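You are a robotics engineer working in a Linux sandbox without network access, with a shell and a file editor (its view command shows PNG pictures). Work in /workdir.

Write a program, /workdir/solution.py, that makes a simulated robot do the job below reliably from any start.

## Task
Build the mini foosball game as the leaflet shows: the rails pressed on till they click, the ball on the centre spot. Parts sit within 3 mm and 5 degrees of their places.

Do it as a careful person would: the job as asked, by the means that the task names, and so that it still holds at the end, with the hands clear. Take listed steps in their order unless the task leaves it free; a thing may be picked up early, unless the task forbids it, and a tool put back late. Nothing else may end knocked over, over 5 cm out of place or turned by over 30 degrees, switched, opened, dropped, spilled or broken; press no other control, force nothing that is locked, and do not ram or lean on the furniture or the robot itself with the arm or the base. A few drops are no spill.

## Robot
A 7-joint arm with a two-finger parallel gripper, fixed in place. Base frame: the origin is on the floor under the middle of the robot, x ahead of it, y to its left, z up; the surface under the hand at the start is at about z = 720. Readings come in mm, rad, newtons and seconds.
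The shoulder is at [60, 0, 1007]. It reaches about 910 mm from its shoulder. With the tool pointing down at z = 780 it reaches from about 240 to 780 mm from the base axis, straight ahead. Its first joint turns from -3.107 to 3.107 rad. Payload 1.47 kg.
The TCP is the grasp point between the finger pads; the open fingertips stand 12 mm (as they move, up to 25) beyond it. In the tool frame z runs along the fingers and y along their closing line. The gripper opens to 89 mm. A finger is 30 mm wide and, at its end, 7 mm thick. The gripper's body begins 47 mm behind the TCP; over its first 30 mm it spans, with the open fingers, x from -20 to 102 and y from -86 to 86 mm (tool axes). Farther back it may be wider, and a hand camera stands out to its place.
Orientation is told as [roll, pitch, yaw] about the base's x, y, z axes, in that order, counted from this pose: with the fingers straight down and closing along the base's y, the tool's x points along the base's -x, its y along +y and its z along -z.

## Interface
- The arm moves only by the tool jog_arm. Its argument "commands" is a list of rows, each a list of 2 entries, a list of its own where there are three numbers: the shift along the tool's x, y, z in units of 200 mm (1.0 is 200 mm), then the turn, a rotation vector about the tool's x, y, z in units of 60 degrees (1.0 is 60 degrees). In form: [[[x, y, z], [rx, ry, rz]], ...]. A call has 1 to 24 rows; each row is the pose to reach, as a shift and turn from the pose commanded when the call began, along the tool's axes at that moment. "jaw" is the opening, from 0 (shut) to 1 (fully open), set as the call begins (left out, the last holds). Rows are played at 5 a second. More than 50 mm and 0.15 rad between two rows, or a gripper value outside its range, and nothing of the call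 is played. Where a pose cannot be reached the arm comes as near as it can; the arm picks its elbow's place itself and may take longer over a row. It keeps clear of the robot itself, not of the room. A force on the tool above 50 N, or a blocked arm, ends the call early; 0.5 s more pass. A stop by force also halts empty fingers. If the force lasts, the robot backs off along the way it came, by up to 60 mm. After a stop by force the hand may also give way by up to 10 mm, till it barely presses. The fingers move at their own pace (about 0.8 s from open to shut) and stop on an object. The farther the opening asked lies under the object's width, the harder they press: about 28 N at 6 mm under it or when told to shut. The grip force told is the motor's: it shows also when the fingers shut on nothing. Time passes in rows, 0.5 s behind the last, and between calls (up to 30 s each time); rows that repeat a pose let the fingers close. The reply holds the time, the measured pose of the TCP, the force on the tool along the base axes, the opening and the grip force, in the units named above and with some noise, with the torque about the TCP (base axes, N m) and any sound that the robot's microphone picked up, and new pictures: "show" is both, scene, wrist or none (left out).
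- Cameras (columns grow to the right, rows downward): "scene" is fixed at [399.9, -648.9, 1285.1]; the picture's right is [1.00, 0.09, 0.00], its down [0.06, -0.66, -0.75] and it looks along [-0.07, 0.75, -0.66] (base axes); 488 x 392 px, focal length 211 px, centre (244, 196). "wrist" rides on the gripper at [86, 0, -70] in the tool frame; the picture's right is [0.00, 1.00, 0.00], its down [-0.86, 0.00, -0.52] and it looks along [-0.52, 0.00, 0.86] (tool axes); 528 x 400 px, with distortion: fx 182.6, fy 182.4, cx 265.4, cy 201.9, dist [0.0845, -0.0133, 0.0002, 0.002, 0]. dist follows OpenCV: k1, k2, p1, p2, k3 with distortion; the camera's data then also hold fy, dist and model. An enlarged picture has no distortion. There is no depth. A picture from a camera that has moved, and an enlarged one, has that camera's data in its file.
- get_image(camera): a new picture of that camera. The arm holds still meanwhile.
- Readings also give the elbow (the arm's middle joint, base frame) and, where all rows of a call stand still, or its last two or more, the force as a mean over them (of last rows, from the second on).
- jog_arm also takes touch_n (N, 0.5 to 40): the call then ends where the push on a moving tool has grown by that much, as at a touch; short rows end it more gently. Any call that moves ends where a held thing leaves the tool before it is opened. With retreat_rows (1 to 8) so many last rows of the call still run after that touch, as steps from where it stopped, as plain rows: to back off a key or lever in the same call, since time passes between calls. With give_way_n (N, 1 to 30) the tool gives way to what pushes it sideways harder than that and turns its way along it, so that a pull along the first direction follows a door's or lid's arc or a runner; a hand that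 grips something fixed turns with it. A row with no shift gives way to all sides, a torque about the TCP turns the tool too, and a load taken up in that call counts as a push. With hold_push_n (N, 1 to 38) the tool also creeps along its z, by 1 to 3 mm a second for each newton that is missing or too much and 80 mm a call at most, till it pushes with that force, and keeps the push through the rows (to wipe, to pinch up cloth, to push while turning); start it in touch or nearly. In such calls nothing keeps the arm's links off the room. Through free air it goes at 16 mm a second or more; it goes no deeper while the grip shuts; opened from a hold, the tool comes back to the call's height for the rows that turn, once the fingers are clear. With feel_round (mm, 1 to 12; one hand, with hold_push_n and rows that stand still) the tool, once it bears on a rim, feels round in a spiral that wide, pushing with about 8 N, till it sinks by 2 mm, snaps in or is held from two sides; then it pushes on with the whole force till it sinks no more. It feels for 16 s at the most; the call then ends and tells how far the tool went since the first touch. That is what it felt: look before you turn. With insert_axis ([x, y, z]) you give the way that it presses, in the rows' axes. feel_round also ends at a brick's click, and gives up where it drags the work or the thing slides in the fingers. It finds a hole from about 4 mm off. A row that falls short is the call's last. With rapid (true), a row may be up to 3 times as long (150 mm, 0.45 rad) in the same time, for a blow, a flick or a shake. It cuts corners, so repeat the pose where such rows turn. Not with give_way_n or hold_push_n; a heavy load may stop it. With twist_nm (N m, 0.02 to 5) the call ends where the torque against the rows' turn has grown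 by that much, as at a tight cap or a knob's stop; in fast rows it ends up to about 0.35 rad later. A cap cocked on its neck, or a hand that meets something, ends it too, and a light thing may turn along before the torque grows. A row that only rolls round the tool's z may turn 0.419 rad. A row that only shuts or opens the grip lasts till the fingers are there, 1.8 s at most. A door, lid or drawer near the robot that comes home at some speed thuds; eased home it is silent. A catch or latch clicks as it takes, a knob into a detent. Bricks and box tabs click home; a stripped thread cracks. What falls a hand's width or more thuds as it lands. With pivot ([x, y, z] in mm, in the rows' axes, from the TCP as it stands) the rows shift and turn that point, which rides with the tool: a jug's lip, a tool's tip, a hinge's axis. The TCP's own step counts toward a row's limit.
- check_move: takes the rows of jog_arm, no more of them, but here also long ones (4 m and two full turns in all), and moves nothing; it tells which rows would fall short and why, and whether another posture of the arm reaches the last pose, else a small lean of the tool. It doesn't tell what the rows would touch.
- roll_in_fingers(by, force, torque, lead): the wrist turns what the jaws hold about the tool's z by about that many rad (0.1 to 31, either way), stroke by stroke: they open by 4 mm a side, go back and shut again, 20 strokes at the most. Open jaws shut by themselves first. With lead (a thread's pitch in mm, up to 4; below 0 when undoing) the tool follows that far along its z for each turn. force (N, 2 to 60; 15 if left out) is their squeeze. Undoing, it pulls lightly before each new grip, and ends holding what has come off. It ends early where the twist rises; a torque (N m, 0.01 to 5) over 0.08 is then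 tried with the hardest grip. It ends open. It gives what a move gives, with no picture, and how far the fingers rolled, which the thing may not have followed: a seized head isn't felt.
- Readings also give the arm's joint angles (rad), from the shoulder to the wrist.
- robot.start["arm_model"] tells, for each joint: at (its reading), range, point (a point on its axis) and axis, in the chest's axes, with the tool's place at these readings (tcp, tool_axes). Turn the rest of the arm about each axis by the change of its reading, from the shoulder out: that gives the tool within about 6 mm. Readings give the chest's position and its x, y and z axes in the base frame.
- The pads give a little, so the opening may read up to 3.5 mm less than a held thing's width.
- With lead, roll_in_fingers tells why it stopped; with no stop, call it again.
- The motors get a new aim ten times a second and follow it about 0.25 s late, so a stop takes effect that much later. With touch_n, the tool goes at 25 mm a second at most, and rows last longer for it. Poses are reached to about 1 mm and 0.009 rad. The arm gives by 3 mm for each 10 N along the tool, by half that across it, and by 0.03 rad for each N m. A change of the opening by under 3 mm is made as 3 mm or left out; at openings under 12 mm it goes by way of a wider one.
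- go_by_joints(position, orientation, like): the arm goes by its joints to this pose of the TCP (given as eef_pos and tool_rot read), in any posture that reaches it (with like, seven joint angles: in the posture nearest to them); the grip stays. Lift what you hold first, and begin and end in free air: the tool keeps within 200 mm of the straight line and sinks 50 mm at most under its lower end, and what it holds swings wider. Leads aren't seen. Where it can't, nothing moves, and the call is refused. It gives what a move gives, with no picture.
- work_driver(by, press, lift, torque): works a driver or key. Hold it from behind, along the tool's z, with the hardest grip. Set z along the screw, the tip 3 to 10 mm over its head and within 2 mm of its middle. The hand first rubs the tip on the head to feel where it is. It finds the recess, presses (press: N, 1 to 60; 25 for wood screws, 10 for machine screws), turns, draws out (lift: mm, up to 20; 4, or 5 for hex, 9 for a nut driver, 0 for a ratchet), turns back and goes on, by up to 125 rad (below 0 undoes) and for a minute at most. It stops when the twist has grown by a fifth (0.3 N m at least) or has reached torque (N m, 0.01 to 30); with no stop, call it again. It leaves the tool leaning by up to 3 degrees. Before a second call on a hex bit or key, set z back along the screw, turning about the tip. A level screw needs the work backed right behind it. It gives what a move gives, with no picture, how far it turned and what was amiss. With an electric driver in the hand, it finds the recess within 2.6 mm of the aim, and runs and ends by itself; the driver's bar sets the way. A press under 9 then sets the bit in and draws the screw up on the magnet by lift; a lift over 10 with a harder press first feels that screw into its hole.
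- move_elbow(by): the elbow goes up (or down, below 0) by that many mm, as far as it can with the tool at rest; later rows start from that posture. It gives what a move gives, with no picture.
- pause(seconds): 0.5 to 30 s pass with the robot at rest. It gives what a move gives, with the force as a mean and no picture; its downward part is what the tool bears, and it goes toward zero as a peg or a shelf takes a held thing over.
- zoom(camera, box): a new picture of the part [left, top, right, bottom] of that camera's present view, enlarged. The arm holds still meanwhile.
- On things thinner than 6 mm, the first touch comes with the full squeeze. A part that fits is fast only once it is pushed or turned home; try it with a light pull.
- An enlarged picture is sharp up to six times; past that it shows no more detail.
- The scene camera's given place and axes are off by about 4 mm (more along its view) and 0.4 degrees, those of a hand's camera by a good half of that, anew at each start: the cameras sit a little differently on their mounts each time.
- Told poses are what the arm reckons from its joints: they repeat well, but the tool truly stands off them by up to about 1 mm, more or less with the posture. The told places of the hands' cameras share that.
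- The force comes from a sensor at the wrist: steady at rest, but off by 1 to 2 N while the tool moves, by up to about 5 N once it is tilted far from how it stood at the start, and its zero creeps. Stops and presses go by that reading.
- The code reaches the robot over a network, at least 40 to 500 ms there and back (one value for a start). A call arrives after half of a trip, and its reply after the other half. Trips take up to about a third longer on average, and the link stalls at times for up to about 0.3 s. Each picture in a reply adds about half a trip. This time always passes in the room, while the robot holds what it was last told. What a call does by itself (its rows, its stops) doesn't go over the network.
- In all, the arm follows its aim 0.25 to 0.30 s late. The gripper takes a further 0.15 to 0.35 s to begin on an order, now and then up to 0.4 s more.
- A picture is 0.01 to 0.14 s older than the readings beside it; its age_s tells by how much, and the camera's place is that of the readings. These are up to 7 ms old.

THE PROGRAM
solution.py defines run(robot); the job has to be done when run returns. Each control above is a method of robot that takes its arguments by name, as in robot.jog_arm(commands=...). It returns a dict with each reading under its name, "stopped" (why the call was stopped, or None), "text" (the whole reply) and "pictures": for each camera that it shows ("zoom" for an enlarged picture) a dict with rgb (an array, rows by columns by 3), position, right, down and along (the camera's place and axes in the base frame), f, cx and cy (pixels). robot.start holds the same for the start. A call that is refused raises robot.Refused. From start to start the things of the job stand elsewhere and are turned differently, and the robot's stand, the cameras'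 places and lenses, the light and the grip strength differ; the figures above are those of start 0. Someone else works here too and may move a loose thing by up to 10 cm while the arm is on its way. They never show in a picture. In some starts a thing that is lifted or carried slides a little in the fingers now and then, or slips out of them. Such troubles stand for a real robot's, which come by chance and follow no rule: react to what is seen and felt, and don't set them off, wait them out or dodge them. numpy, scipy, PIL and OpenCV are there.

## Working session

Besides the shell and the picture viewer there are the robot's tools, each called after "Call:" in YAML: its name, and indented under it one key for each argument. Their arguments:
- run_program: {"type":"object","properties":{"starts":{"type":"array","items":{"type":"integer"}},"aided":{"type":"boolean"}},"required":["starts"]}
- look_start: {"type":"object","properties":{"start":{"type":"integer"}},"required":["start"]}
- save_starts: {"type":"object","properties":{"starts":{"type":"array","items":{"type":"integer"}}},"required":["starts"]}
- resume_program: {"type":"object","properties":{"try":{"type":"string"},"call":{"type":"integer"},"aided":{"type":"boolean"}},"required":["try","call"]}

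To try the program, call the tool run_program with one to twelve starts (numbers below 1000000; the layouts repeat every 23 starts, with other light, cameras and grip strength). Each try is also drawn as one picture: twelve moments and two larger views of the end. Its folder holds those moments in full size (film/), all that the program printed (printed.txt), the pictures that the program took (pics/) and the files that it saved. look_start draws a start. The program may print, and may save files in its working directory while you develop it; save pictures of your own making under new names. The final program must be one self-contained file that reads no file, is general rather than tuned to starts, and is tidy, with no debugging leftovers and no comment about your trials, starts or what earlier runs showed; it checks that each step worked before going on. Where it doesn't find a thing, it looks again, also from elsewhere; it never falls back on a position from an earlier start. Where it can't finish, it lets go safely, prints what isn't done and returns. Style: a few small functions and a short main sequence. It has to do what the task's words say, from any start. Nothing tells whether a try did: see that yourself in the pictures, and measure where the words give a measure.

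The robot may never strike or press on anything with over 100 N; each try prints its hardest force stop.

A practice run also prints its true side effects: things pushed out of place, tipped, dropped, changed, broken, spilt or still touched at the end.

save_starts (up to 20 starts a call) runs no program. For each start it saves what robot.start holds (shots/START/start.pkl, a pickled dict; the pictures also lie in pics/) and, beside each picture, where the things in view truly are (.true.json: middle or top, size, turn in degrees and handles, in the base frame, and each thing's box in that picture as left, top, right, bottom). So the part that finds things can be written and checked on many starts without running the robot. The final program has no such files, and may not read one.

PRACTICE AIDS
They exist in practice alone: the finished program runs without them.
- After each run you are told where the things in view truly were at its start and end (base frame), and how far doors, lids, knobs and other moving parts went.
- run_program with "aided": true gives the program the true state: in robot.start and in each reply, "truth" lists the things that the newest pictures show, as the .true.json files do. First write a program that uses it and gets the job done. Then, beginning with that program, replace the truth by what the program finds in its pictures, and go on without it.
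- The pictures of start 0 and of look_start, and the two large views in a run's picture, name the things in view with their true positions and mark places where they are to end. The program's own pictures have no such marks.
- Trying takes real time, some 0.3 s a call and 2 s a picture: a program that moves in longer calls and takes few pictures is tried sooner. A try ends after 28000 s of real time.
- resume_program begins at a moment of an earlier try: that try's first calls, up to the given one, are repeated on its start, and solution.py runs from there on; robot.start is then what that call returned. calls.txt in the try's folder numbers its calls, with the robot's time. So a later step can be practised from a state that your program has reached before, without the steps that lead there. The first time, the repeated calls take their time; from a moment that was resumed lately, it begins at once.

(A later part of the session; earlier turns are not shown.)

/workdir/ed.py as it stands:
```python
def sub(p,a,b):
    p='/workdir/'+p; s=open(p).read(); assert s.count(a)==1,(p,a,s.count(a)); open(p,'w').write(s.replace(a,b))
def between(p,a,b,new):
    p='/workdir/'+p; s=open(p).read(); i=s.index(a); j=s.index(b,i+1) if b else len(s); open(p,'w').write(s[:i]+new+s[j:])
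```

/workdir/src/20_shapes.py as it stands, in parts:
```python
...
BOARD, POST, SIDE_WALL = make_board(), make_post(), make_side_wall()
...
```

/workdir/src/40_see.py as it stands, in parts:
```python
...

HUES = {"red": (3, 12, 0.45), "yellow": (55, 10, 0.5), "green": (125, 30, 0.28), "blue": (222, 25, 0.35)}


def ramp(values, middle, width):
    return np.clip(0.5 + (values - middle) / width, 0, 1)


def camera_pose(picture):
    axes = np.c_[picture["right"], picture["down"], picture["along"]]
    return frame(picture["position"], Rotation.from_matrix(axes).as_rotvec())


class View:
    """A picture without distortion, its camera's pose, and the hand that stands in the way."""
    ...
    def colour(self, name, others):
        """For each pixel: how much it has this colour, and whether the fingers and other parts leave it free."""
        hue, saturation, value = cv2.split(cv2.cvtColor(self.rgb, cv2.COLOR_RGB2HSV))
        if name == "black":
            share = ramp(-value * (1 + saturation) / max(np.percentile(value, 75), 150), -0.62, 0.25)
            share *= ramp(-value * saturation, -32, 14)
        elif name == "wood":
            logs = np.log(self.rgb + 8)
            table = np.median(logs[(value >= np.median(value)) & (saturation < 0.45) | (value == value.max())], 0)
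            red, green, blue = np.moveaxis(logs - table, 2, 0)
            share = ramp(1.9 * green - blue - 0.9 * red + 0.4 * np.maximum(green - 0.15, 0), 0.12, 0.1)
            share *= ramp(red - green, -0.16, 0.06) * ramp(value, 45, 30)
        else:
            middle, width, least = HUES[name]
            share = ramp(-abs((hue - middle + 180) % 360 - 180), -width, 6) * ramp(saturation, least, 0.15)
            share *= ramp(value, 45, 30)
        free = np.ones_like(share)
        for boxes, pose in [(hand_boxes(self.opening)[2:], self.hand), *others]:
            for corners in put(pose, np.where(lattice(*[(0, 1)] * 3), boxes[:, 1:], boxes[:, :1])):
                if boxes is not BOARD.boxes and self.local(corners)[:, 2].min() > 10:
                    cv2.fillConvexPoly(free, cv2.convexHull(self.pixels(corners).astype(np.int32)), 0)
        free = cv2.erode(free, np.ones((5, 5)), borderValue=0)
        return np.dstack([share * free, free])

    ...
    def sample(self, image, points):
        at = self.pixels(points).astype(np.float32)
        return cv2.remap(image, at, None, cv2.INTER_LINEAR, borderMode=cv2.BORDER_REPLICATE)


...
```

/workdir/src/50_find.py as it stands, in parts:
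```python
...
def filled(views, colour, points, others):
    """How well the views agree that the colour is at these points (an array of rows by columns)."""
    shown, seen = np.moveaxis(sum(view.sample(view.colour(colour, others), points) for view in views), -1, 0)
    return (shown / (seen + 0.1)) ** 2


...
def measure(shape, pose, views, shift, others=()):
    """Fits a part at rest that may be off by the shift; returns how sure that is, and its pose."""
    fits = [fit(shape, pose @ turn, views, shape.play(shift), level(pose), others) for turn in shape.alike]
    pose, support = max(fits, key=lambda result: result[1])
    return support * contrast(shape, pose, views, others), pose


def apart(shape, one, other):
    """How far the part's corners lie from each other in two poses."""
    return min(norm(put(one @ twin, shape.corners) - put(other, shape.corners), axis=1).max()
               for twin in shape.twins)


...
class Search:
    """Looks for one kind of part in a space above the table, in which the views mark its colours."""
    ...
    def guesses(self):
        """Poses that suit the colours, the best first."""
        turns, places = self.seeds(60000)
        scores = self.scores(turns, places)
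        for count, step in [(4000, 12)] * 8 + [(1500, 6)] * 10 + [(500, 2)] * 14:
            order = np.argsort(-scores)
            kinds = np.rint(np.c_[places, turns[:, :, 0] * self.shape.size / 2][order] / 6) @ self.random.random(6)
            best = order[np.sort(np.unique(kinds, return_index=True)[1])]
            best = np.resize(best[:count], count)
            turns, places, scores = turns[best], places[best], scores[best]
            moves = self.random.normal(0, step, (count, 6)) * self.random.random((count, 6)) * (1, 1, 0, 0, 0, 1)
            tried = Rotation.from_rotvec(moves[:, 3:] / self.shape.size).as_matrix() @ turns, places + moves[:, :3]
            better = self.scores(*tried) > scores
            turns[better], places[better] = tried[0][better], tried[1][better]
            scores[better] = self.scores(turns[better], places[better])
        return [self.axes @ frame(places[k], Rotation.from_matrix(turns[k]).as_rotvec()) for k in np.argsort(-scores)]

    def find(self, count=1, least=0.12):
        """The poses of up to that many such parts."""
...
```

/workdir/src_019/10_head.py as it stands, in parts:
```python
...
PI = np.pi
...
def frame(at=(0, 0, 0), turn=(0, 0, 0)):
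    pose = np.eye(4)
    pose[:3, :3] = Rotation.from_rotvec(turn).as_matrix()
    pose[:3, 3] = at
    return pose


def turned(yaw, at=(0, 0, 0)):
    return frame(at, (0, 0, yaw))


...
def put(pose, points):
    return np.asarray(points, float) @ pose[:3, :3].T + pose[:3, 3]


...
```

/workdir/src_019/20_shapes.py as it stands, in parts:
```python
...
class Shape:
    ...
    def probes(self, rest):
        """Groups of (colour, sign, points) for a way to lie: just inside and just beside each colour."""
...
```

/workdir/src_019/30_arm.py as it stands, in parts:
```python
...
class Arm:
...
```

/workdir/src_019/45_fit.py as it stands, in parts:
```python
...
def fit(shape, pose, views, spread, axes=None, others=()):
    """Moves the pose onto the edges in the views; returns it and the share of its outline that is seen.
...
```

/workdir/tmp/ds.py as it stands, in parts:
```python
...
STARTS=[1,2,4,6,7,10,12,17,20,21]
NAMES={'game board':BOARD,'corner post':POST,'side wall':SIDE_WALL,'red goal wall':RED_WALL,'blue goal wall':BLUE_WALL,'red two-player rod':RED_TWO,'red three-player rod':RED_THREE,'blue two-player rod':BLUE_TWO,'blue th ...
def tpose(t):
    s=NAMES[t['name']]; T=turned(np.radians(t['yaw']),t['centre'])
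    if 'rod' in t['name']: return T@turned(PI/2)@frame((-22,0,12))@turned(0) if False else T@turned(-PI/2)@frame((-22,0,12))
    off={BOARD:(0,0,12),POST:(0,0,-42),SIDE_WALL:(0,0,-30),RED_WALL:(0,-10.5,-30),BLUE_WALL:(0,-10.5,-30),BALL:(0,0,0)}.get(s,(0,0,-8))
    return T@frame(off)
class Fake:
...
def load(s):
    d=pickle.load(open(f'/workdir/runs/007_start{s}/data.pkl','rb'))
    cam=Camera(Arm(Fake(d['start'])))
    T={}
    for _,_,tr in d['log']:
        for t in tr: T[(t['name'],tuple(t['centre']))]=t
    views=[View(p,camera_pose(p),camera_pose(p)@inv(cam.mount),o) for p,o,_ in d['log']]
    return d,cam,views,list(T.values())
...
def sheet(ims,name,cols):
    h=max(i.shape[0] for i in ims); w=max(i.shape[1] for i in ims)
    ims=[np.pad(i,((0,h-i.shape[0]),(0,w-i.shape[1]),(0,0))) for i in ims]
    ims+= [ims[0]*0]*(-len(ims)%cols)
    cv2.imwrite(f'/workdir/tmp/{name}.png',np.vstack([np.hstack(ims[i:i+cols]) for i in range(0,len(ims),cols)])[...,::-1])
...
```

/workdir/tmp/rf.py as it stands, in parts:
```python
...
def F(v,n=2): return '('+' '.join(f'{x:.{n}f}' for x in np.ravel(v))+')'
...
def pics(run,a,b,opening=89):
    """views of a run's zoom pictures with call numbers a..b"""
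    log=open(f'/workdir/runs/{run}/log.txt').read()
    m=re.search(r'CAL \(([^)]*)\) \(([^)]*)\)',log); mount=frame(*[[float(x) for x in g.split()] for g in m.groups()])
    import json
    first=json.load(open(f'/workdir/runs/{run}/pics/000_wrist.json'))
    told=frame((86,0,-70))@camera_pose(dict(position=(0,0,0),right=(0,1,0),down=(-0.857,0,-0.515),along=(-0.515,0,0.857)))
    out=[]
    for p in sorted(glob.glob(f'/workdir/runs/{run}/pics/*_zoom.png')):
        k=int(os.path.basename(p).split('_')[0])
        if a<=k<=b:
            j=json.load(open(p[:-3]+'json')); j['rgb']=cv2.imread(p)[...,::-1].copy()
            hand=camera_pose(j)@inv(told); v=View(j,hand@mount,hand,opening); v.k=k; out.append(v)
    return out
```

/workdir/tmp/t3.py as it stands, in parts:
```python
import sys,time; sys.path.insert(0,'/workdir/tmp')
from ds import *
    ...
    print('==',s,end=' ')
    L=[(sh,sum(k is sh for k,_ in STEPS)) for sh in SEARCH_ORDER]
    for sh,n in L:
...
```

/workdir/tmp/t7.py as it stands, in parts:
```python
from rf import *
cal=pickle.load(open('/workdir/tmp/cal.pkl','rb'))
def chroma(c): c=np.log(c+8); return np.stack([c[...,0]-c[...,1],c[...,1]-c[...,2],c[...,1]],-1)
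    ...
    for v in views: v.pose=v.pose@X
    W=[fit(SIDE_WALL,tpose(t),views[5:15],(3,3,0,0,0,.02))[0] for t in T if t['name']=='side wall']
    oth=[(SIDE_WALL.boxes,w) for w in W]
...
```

View /workdir/tmp/o.png

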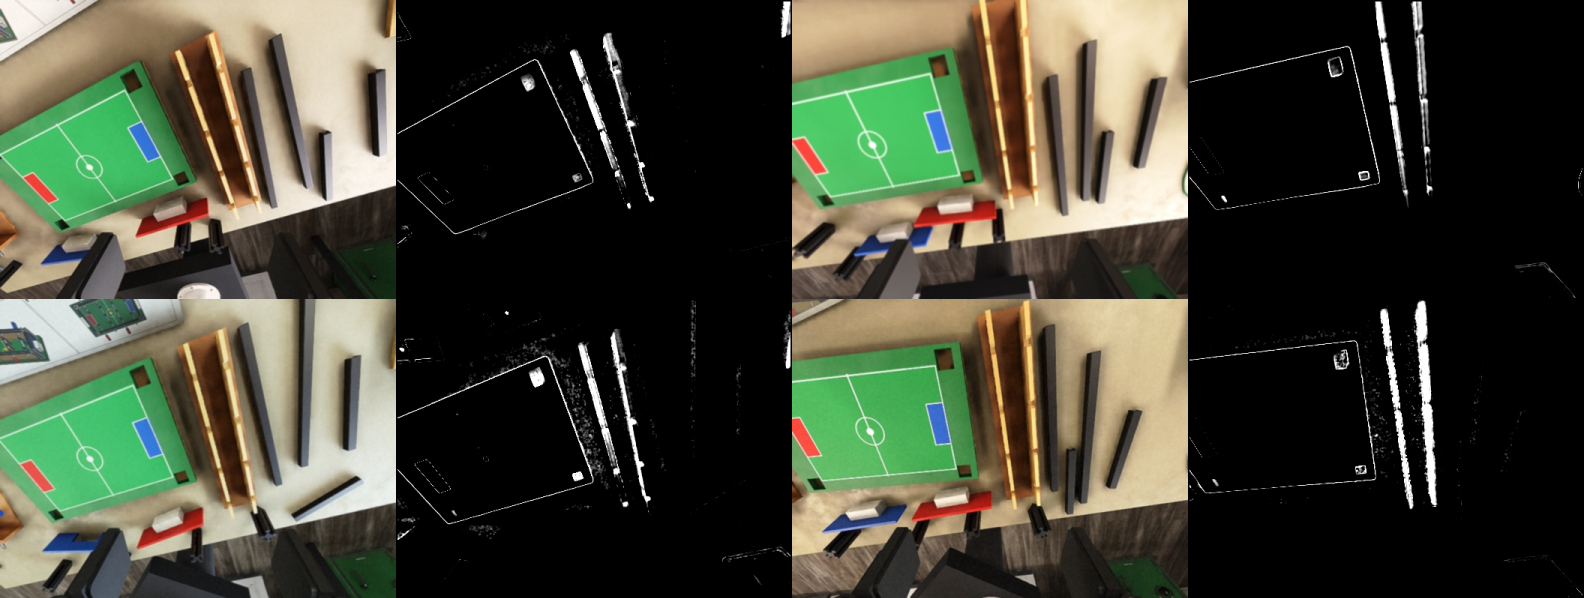

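```bash
cd /workdir && python3 - <<'EOF'
from ed import *
sub('src/50_find.py',"turns[:, :, 0] * self.shape.size / 2][order] / 6)","turns[:, :, 0] * self.shape.corners[-1, 0] / 3][order] / 8)")
between('src/40_see.py',"            share = ramp(1.9 * green","        else:\n            middle","""            share = ramp(green - blue - 0.6 * (red - green) + 0.4 * np.maximum(green - 0.15, 0), 0.13, 0.1)
            share *= ramp(red - green, -0.16, 0.06) * ramp(2 * green - blue - red, -0.03, 0.08) * ramp(value, 45, 30)
""")
EOF
cd tmp;  export OMP_NUM_THREADS=1 OPENBLAS_NUM_THREADS=1; (python3 t3.py 1 2 4 6 7 > a.txt 2>&1 &) ; python3 t3.py 10 12 17 20 21 2>&1 | sed 's/red g.*long/long/'; sleep 10; cat a.txt | sed 's/red g.*long/long/'
```

```text
== 10 side  0.31/0.08; long  0.48/0.20; short 0.44/0.13; corne 0.41/0.08; ball 0.54/0.00; t 35
== 12 side  0.21/0.04; long  0.51/0.20; short 0.35/0.13; corne 0.35/0.14; ball 0.52/0.05; t 33
== 17 side  0.12/0.07; long  0.44/0.06; short 0.30/0.19; corne 0.35/0.13; ball 0.33/0.00; t 32
== 20 side  0.17/0.04; long  0.44/0.12; short 0.38/0.08; corne 0.34/0.14; ball 0.69/0.03; MISS red 3-player rod 1 [10] [-8.]; t 33
== 21 side  0.43/0.02; long  0.54/0.08; short 0.36/0.09; corne 0.43/0.10; ball 0.35/0.00; t 34
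== 1 side  0.29/0.00; long  0.39/0.28; short 0.28/0.06; corne 0.23/0.13; ball 0.46/0.00; t 35
== 2 side  0.20/0.07; long  0.45/0.05; short 0.34/0.10; corne 0.27/0.07; ball 0.57/0.00; t 34
== 4 side  0.20/0.06; long  0.29/0.04; short 0.24/0.02; corne 0.36/0.04; ball 0.48/0.00; MISS blue 2-player rod 1 [18] [-18.]; t 33
== 6 side  0.24/0.06; long  0.41/0.24; short 0.38/0.14; corne 0.25/0.13; ball 0.59/0.02; t 33
== 7 side  0.40/0.00; long  0.44/0.23; short 0.57/0.12; corne 0.16/0.06; ball 0.42/0.00; t 34
```

```bash
cd /workdir/tmp;  python3 - <<'EOF'
from rf import *
cal=pickle.load(open('/workdir/tmp/cal.pkl','rb')); ims=[]
d,cam,views,T=load(17); X,B=cal[17]
for v in views: v.pose=v.pose@X
t=[t for t in T if t['name']=='side wall'][1]
w,sp=fit(SIDE_WALL,tpose(t),views[5:15],(3,3,0,0,0,.02)); R=SIDE_WALL.probes['wood']
for k,v in enumerate(views[5:15]):
    s=v.sample(v.colour('wood',[]),put(w,R[None,::2,:3]))[0]
    c=np.median(v.sample(v.rgb,put(w,R[None,::2,:3]))[0],0)
    print(k,s.mean(0).round(2),c.round())
    if s[:,1].mean()>.5: ims+=[v.rgb.astype('u1'),np.dstack([(v.colour('wood',[])[...,0]*255).astype('u1')]*3)]
sheet([cv2.resize(i,None,fx=.6,fy=.6,interpolation=cv2.INTER_AREA) for i in ims],'o',4)
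EOF
```

```text
0 [0.04 0.04] [124.  79.  33.]
1 [0.45 0.45] [160. 112.  47.]
2 [0.7  0.87] [127.  78.  31.]
3 [0.67 1.  ] [182. 135.  82.]
4 [0.23 1.  ] [249. 237. 198.]
5 [0.05 1.  ] [248. 239. 208.]
6 [0.9  0.99] [126.  72.  29.]
7 [0.65 0.74] [171. 105.  49.]
8 [0. 0.] [73. 45. 20.]
9 [0. 0.] [ 74. 100.  96.]
```

View /workdir/tmp/o.png

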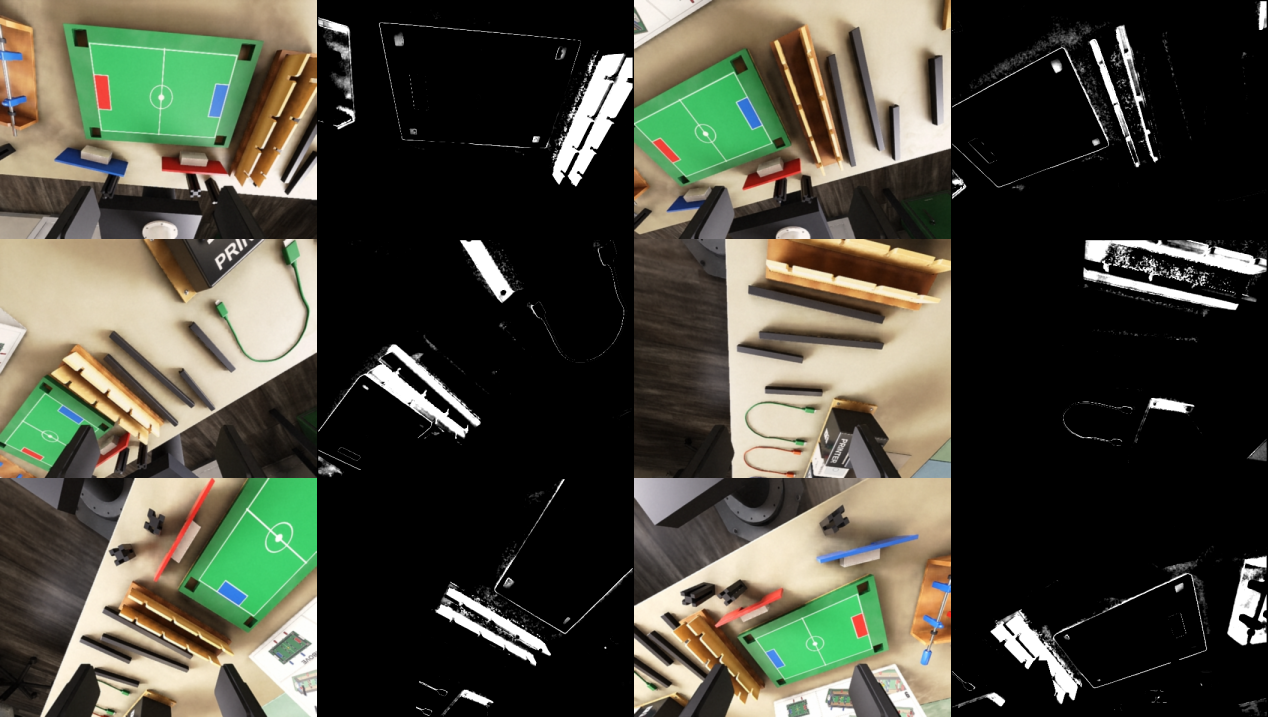

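```bash
cd /workdir && python3 - <<'EOF'
from ed import *
between('src/40_see.py','HUES =','def ramp','')
between('src/40_see.py','def camera_pose','    axes = np.c_','''def wooden(rgb):
    """Where a picture is yellower than the table, but not as brown as the stands."""
    logs, most = np.log(rgb + 8), rgb.max(2)
    table = (most >= np.median(most)) & (rgb.min(2) > 0.55 * most) | (most == most.max())
    red, green, blue = np.moveaxis(logs - np.median(logs[table], 0), 2, 0)
    share = ramp(green - blue - 0.6 * (red - green) + 0.4 * np.maximum(green - 0.15, 0), 0.13, 0.1)
    share *= ramp(red - green, -0.16, 0.06) * ramp(2 * green - blue - red, -0.03, 0.08) * ramp(most, 45, 30)
    glaring = ramp(rgb[..., 1], 229, 12) * ramp(rgb[..., 1] - rgb[..., 2], 18, 10) * ramp(red - green, -0.14, 0.06)
    return np.maximum(share, glaring)


def coloured(rgb, colour):
    """How much each pixel has the colour."""
    hue, saturation, value = cv2.split(cv2.cvtColor(rgb, cv2.COLOR_RGB2HSV))
    if colour == "wood":
        return wooden(rgb)
    if colour == "black":
        dark = ramp(-value * (1 + saturation) / max(np.percentile(value, 75), 150), -0.62, 0.25)
        return dark * ramp(-value * saturation, -32, 14)
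    middle, width, least = HUES[colour]
    near = ramp(-abs((hue - middle + 180) % 360 - 180), -width, 6)
    return near * ramp(saturation, least, 0.15) * ramp(value, 45, 30)


def camera_pose(picture):
''')
sub('src/40_see.py','def ramp','''HUES = {"red": (3, 12, 0.45), "yellow": (55, 10, 0.5), "green": (125, 30, 0.28), "blue": (222, 25, 0.35)}


def ramp''')
between('src/40_see.py','        hue, saturation, value = cv2.split(cv2.cvtColor(self.rgb','        free = np.ones','        share = coloured(self.rgb, name)\n')
EOF
cd tmp;  export OMP_NUM_THREADS=1 OPENBLAS_NUM_THREADS=1; sed -i 's/for sh in SEARCH_ORDER\]/for sh in SEARCH_ORDER[:int(os.environ.get("N",99))]]/; s/^import sys,time/import os,sys,time/' t3.py; N=1 python3 t3.py
```

```text
== 1 side  0.34/0.00; t 4
== 2 side  0.23/0.03; t 4
== 4 side  0.30/0.00; t 4
== 6 side  0.28/0.01; t 4
== 7 side  0.40/0.00; t 4
== 10 side  0.31/0.03; t 4
== 12 side  0.32/0.03; t 4
== 17 side  0.31/0.05; t 4
== 20 side  0.20/0.01; t 4
== 21 side  0.43/0.03; t 3
```

```bash
cd /workdir/tmp; cat > t8.py <<'EOF'
from rf import *
import time
t0=time.time()
for s in range(23):
    d=pickle.load(open(f'/workdir/shots/{s}/start.pkl','rb')); arm=Arm(Fake(d)); p=d['pictures']['scene']
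    b=[t for t in json.load(open(f'/workdir/shots/{s}/pics/000_scene.true.json'))['things']+json.load(open(f'/workdir/shots/{s}/pics/000_wrist.true.json'))['things'] if t['name']=='game board'][0]
    g=Search(BOARD,[View(p,camera_pose(p),arm.pose,arm.opening)],frame(arm.shoulder),(750,750),(),8.0).guesses()[0]
    print(s,round(norm(g[:2,3]-b['centre'][:2])),end='; ')
print(time.time()-t0)
cal=pickle.load(open('/workdir/tmp/cal.pkl','rb'))
for s in STARTS:
    d,cam,views,T=load(s); X,B=cal[s]
    for k in (3,7):
        A=Search(BOARD,[views[k]],frame(B[:3,3]+(60,-40,0)),(330,330),(),5.0); f=A.find(1,.2)
        print(s,k,[round(apart(BOARD,p,B),1) for p in f],[round(r,2) for r,_ in A.debug[:2]],end='; ')
EOF
python3 t8.py | sed 's/np.float64//g; s/[()]//g'
```

```text
0 4; 1 4; 2 9; 3 7; 4 7; 5 1; 6 6; 7 7; 8 4; 9 8; 10 2; 11 11; 12 11; 13 8; 14 5; 15 9; 16 6; 17 12; 18 6; 19 9; 20 11; 21 5; 22 6; 14.153696060180664
1 3 [1.2] [0.38, 0.37]; 1 7 [1.2] [0.48, 0.15]; 2 3 [3.5] [0.34, 0.26]; 2 7 [3.3] [0.38, 0.22]; 4 3 [2.5] [0.23, 0.21]; 4 7 [2.8] [0.3, 0.3]; 6 3 [2.0] [0.26, 0.24]; 6 7 [4.4] [0.32, 0.31]; 7 3 [4.2] [0.47, 0.31]; 7 7 [4.4] [0.56, 0.56]; 10 3 [3.8] [0.48, 0.22]; 10 7 [4.1] [0.51, 0.51]; 12 3 [1.1] [0.56, 0.48]; 12 7 [1.2] [0.55, 0.53]; 17 3 [2.7] [0.52, 0.52]; 17 7 [2.9] [0.61, 0.61]; 20 3 [1.8] [0.41, 0.41]; 20 7 [2.1] [0.48, 0.35]; 21 3 [1.9] [0.47, 0.28]; 21 7 [1.5] [0.54, 0.54]; 
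```

```bash
cd /workdir/tmp; cat > t9.py <<'EOF'
from rf import *
cal=pickle.load(open('/workdir/tmp/cal.pkl','rb'))
for s in STARTS:
    d,cam,views,T=load(s); X,B=cal[s]; v=views[7]
    r,P=measure(BOARD,B,[v],8)
    print(s,round(r,2),round(measure(BOARD,B@turned(PI),[v],8)[0],2),{c:(lambda f:F([f[::2].mean(),f[1::2].mean()]))(filled([v],c,put(P,R[None,:,:3]),())[0]) for c,R in BOARD.probes.items()})
EOF
python3 t9.py
```

```text
1 0.49 0.15 {'blue': '(0.83 0.12)', 'green': '(0.82 0.13)', 'red': '(0.83 0.12)'}
2 0.39 0.13 {'blue': '(0.79 0.12)', 'green': '(0.83 0.23)', 'red': '(0.83 0.12)'}
4 0.3 0.1 {'blue': '(0.75 0.12)', 'green': '(0.82 0.26)', 'red': '(0.77 0.12)'}
6 0.32 0.1 {'blue': '(0.83 0.12)', 'green': '(0.82 0.24)', 'red': '(0.65 0.08)'}
7 0.55 0.18 {'blue': '(0.83 0.12)', 'green': '(0.83 0.12)', 'red': '(0.83 0.12)'}
10 0.51 0.17 {'blue': '(0.83 0.12)', 'green': '(0.82 0.12)', 'red': '(0.83 0.12)'}
12 0.55 0.18 {'blue': '(0.83 0.12)', 'green': '(0.81 0.13)', 'red': '(0.83 0.12)'}
17 0.61 0.2 {'blue': '(0.83 0.12)', 'green': '(0.83 0.12)', 'red': '(0.83 0.12)'}
20 0.49 0.16 {'blue': '(0.83 0.12)', 'green': '(0.83 0.12)', 'red': '(0.83 0.12)'}
21 0.5 0.17 {'blue': '(0.83 0.12)', 'green': '(0.83 0.12)', 'red': '(0.83 0.12)'}
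```

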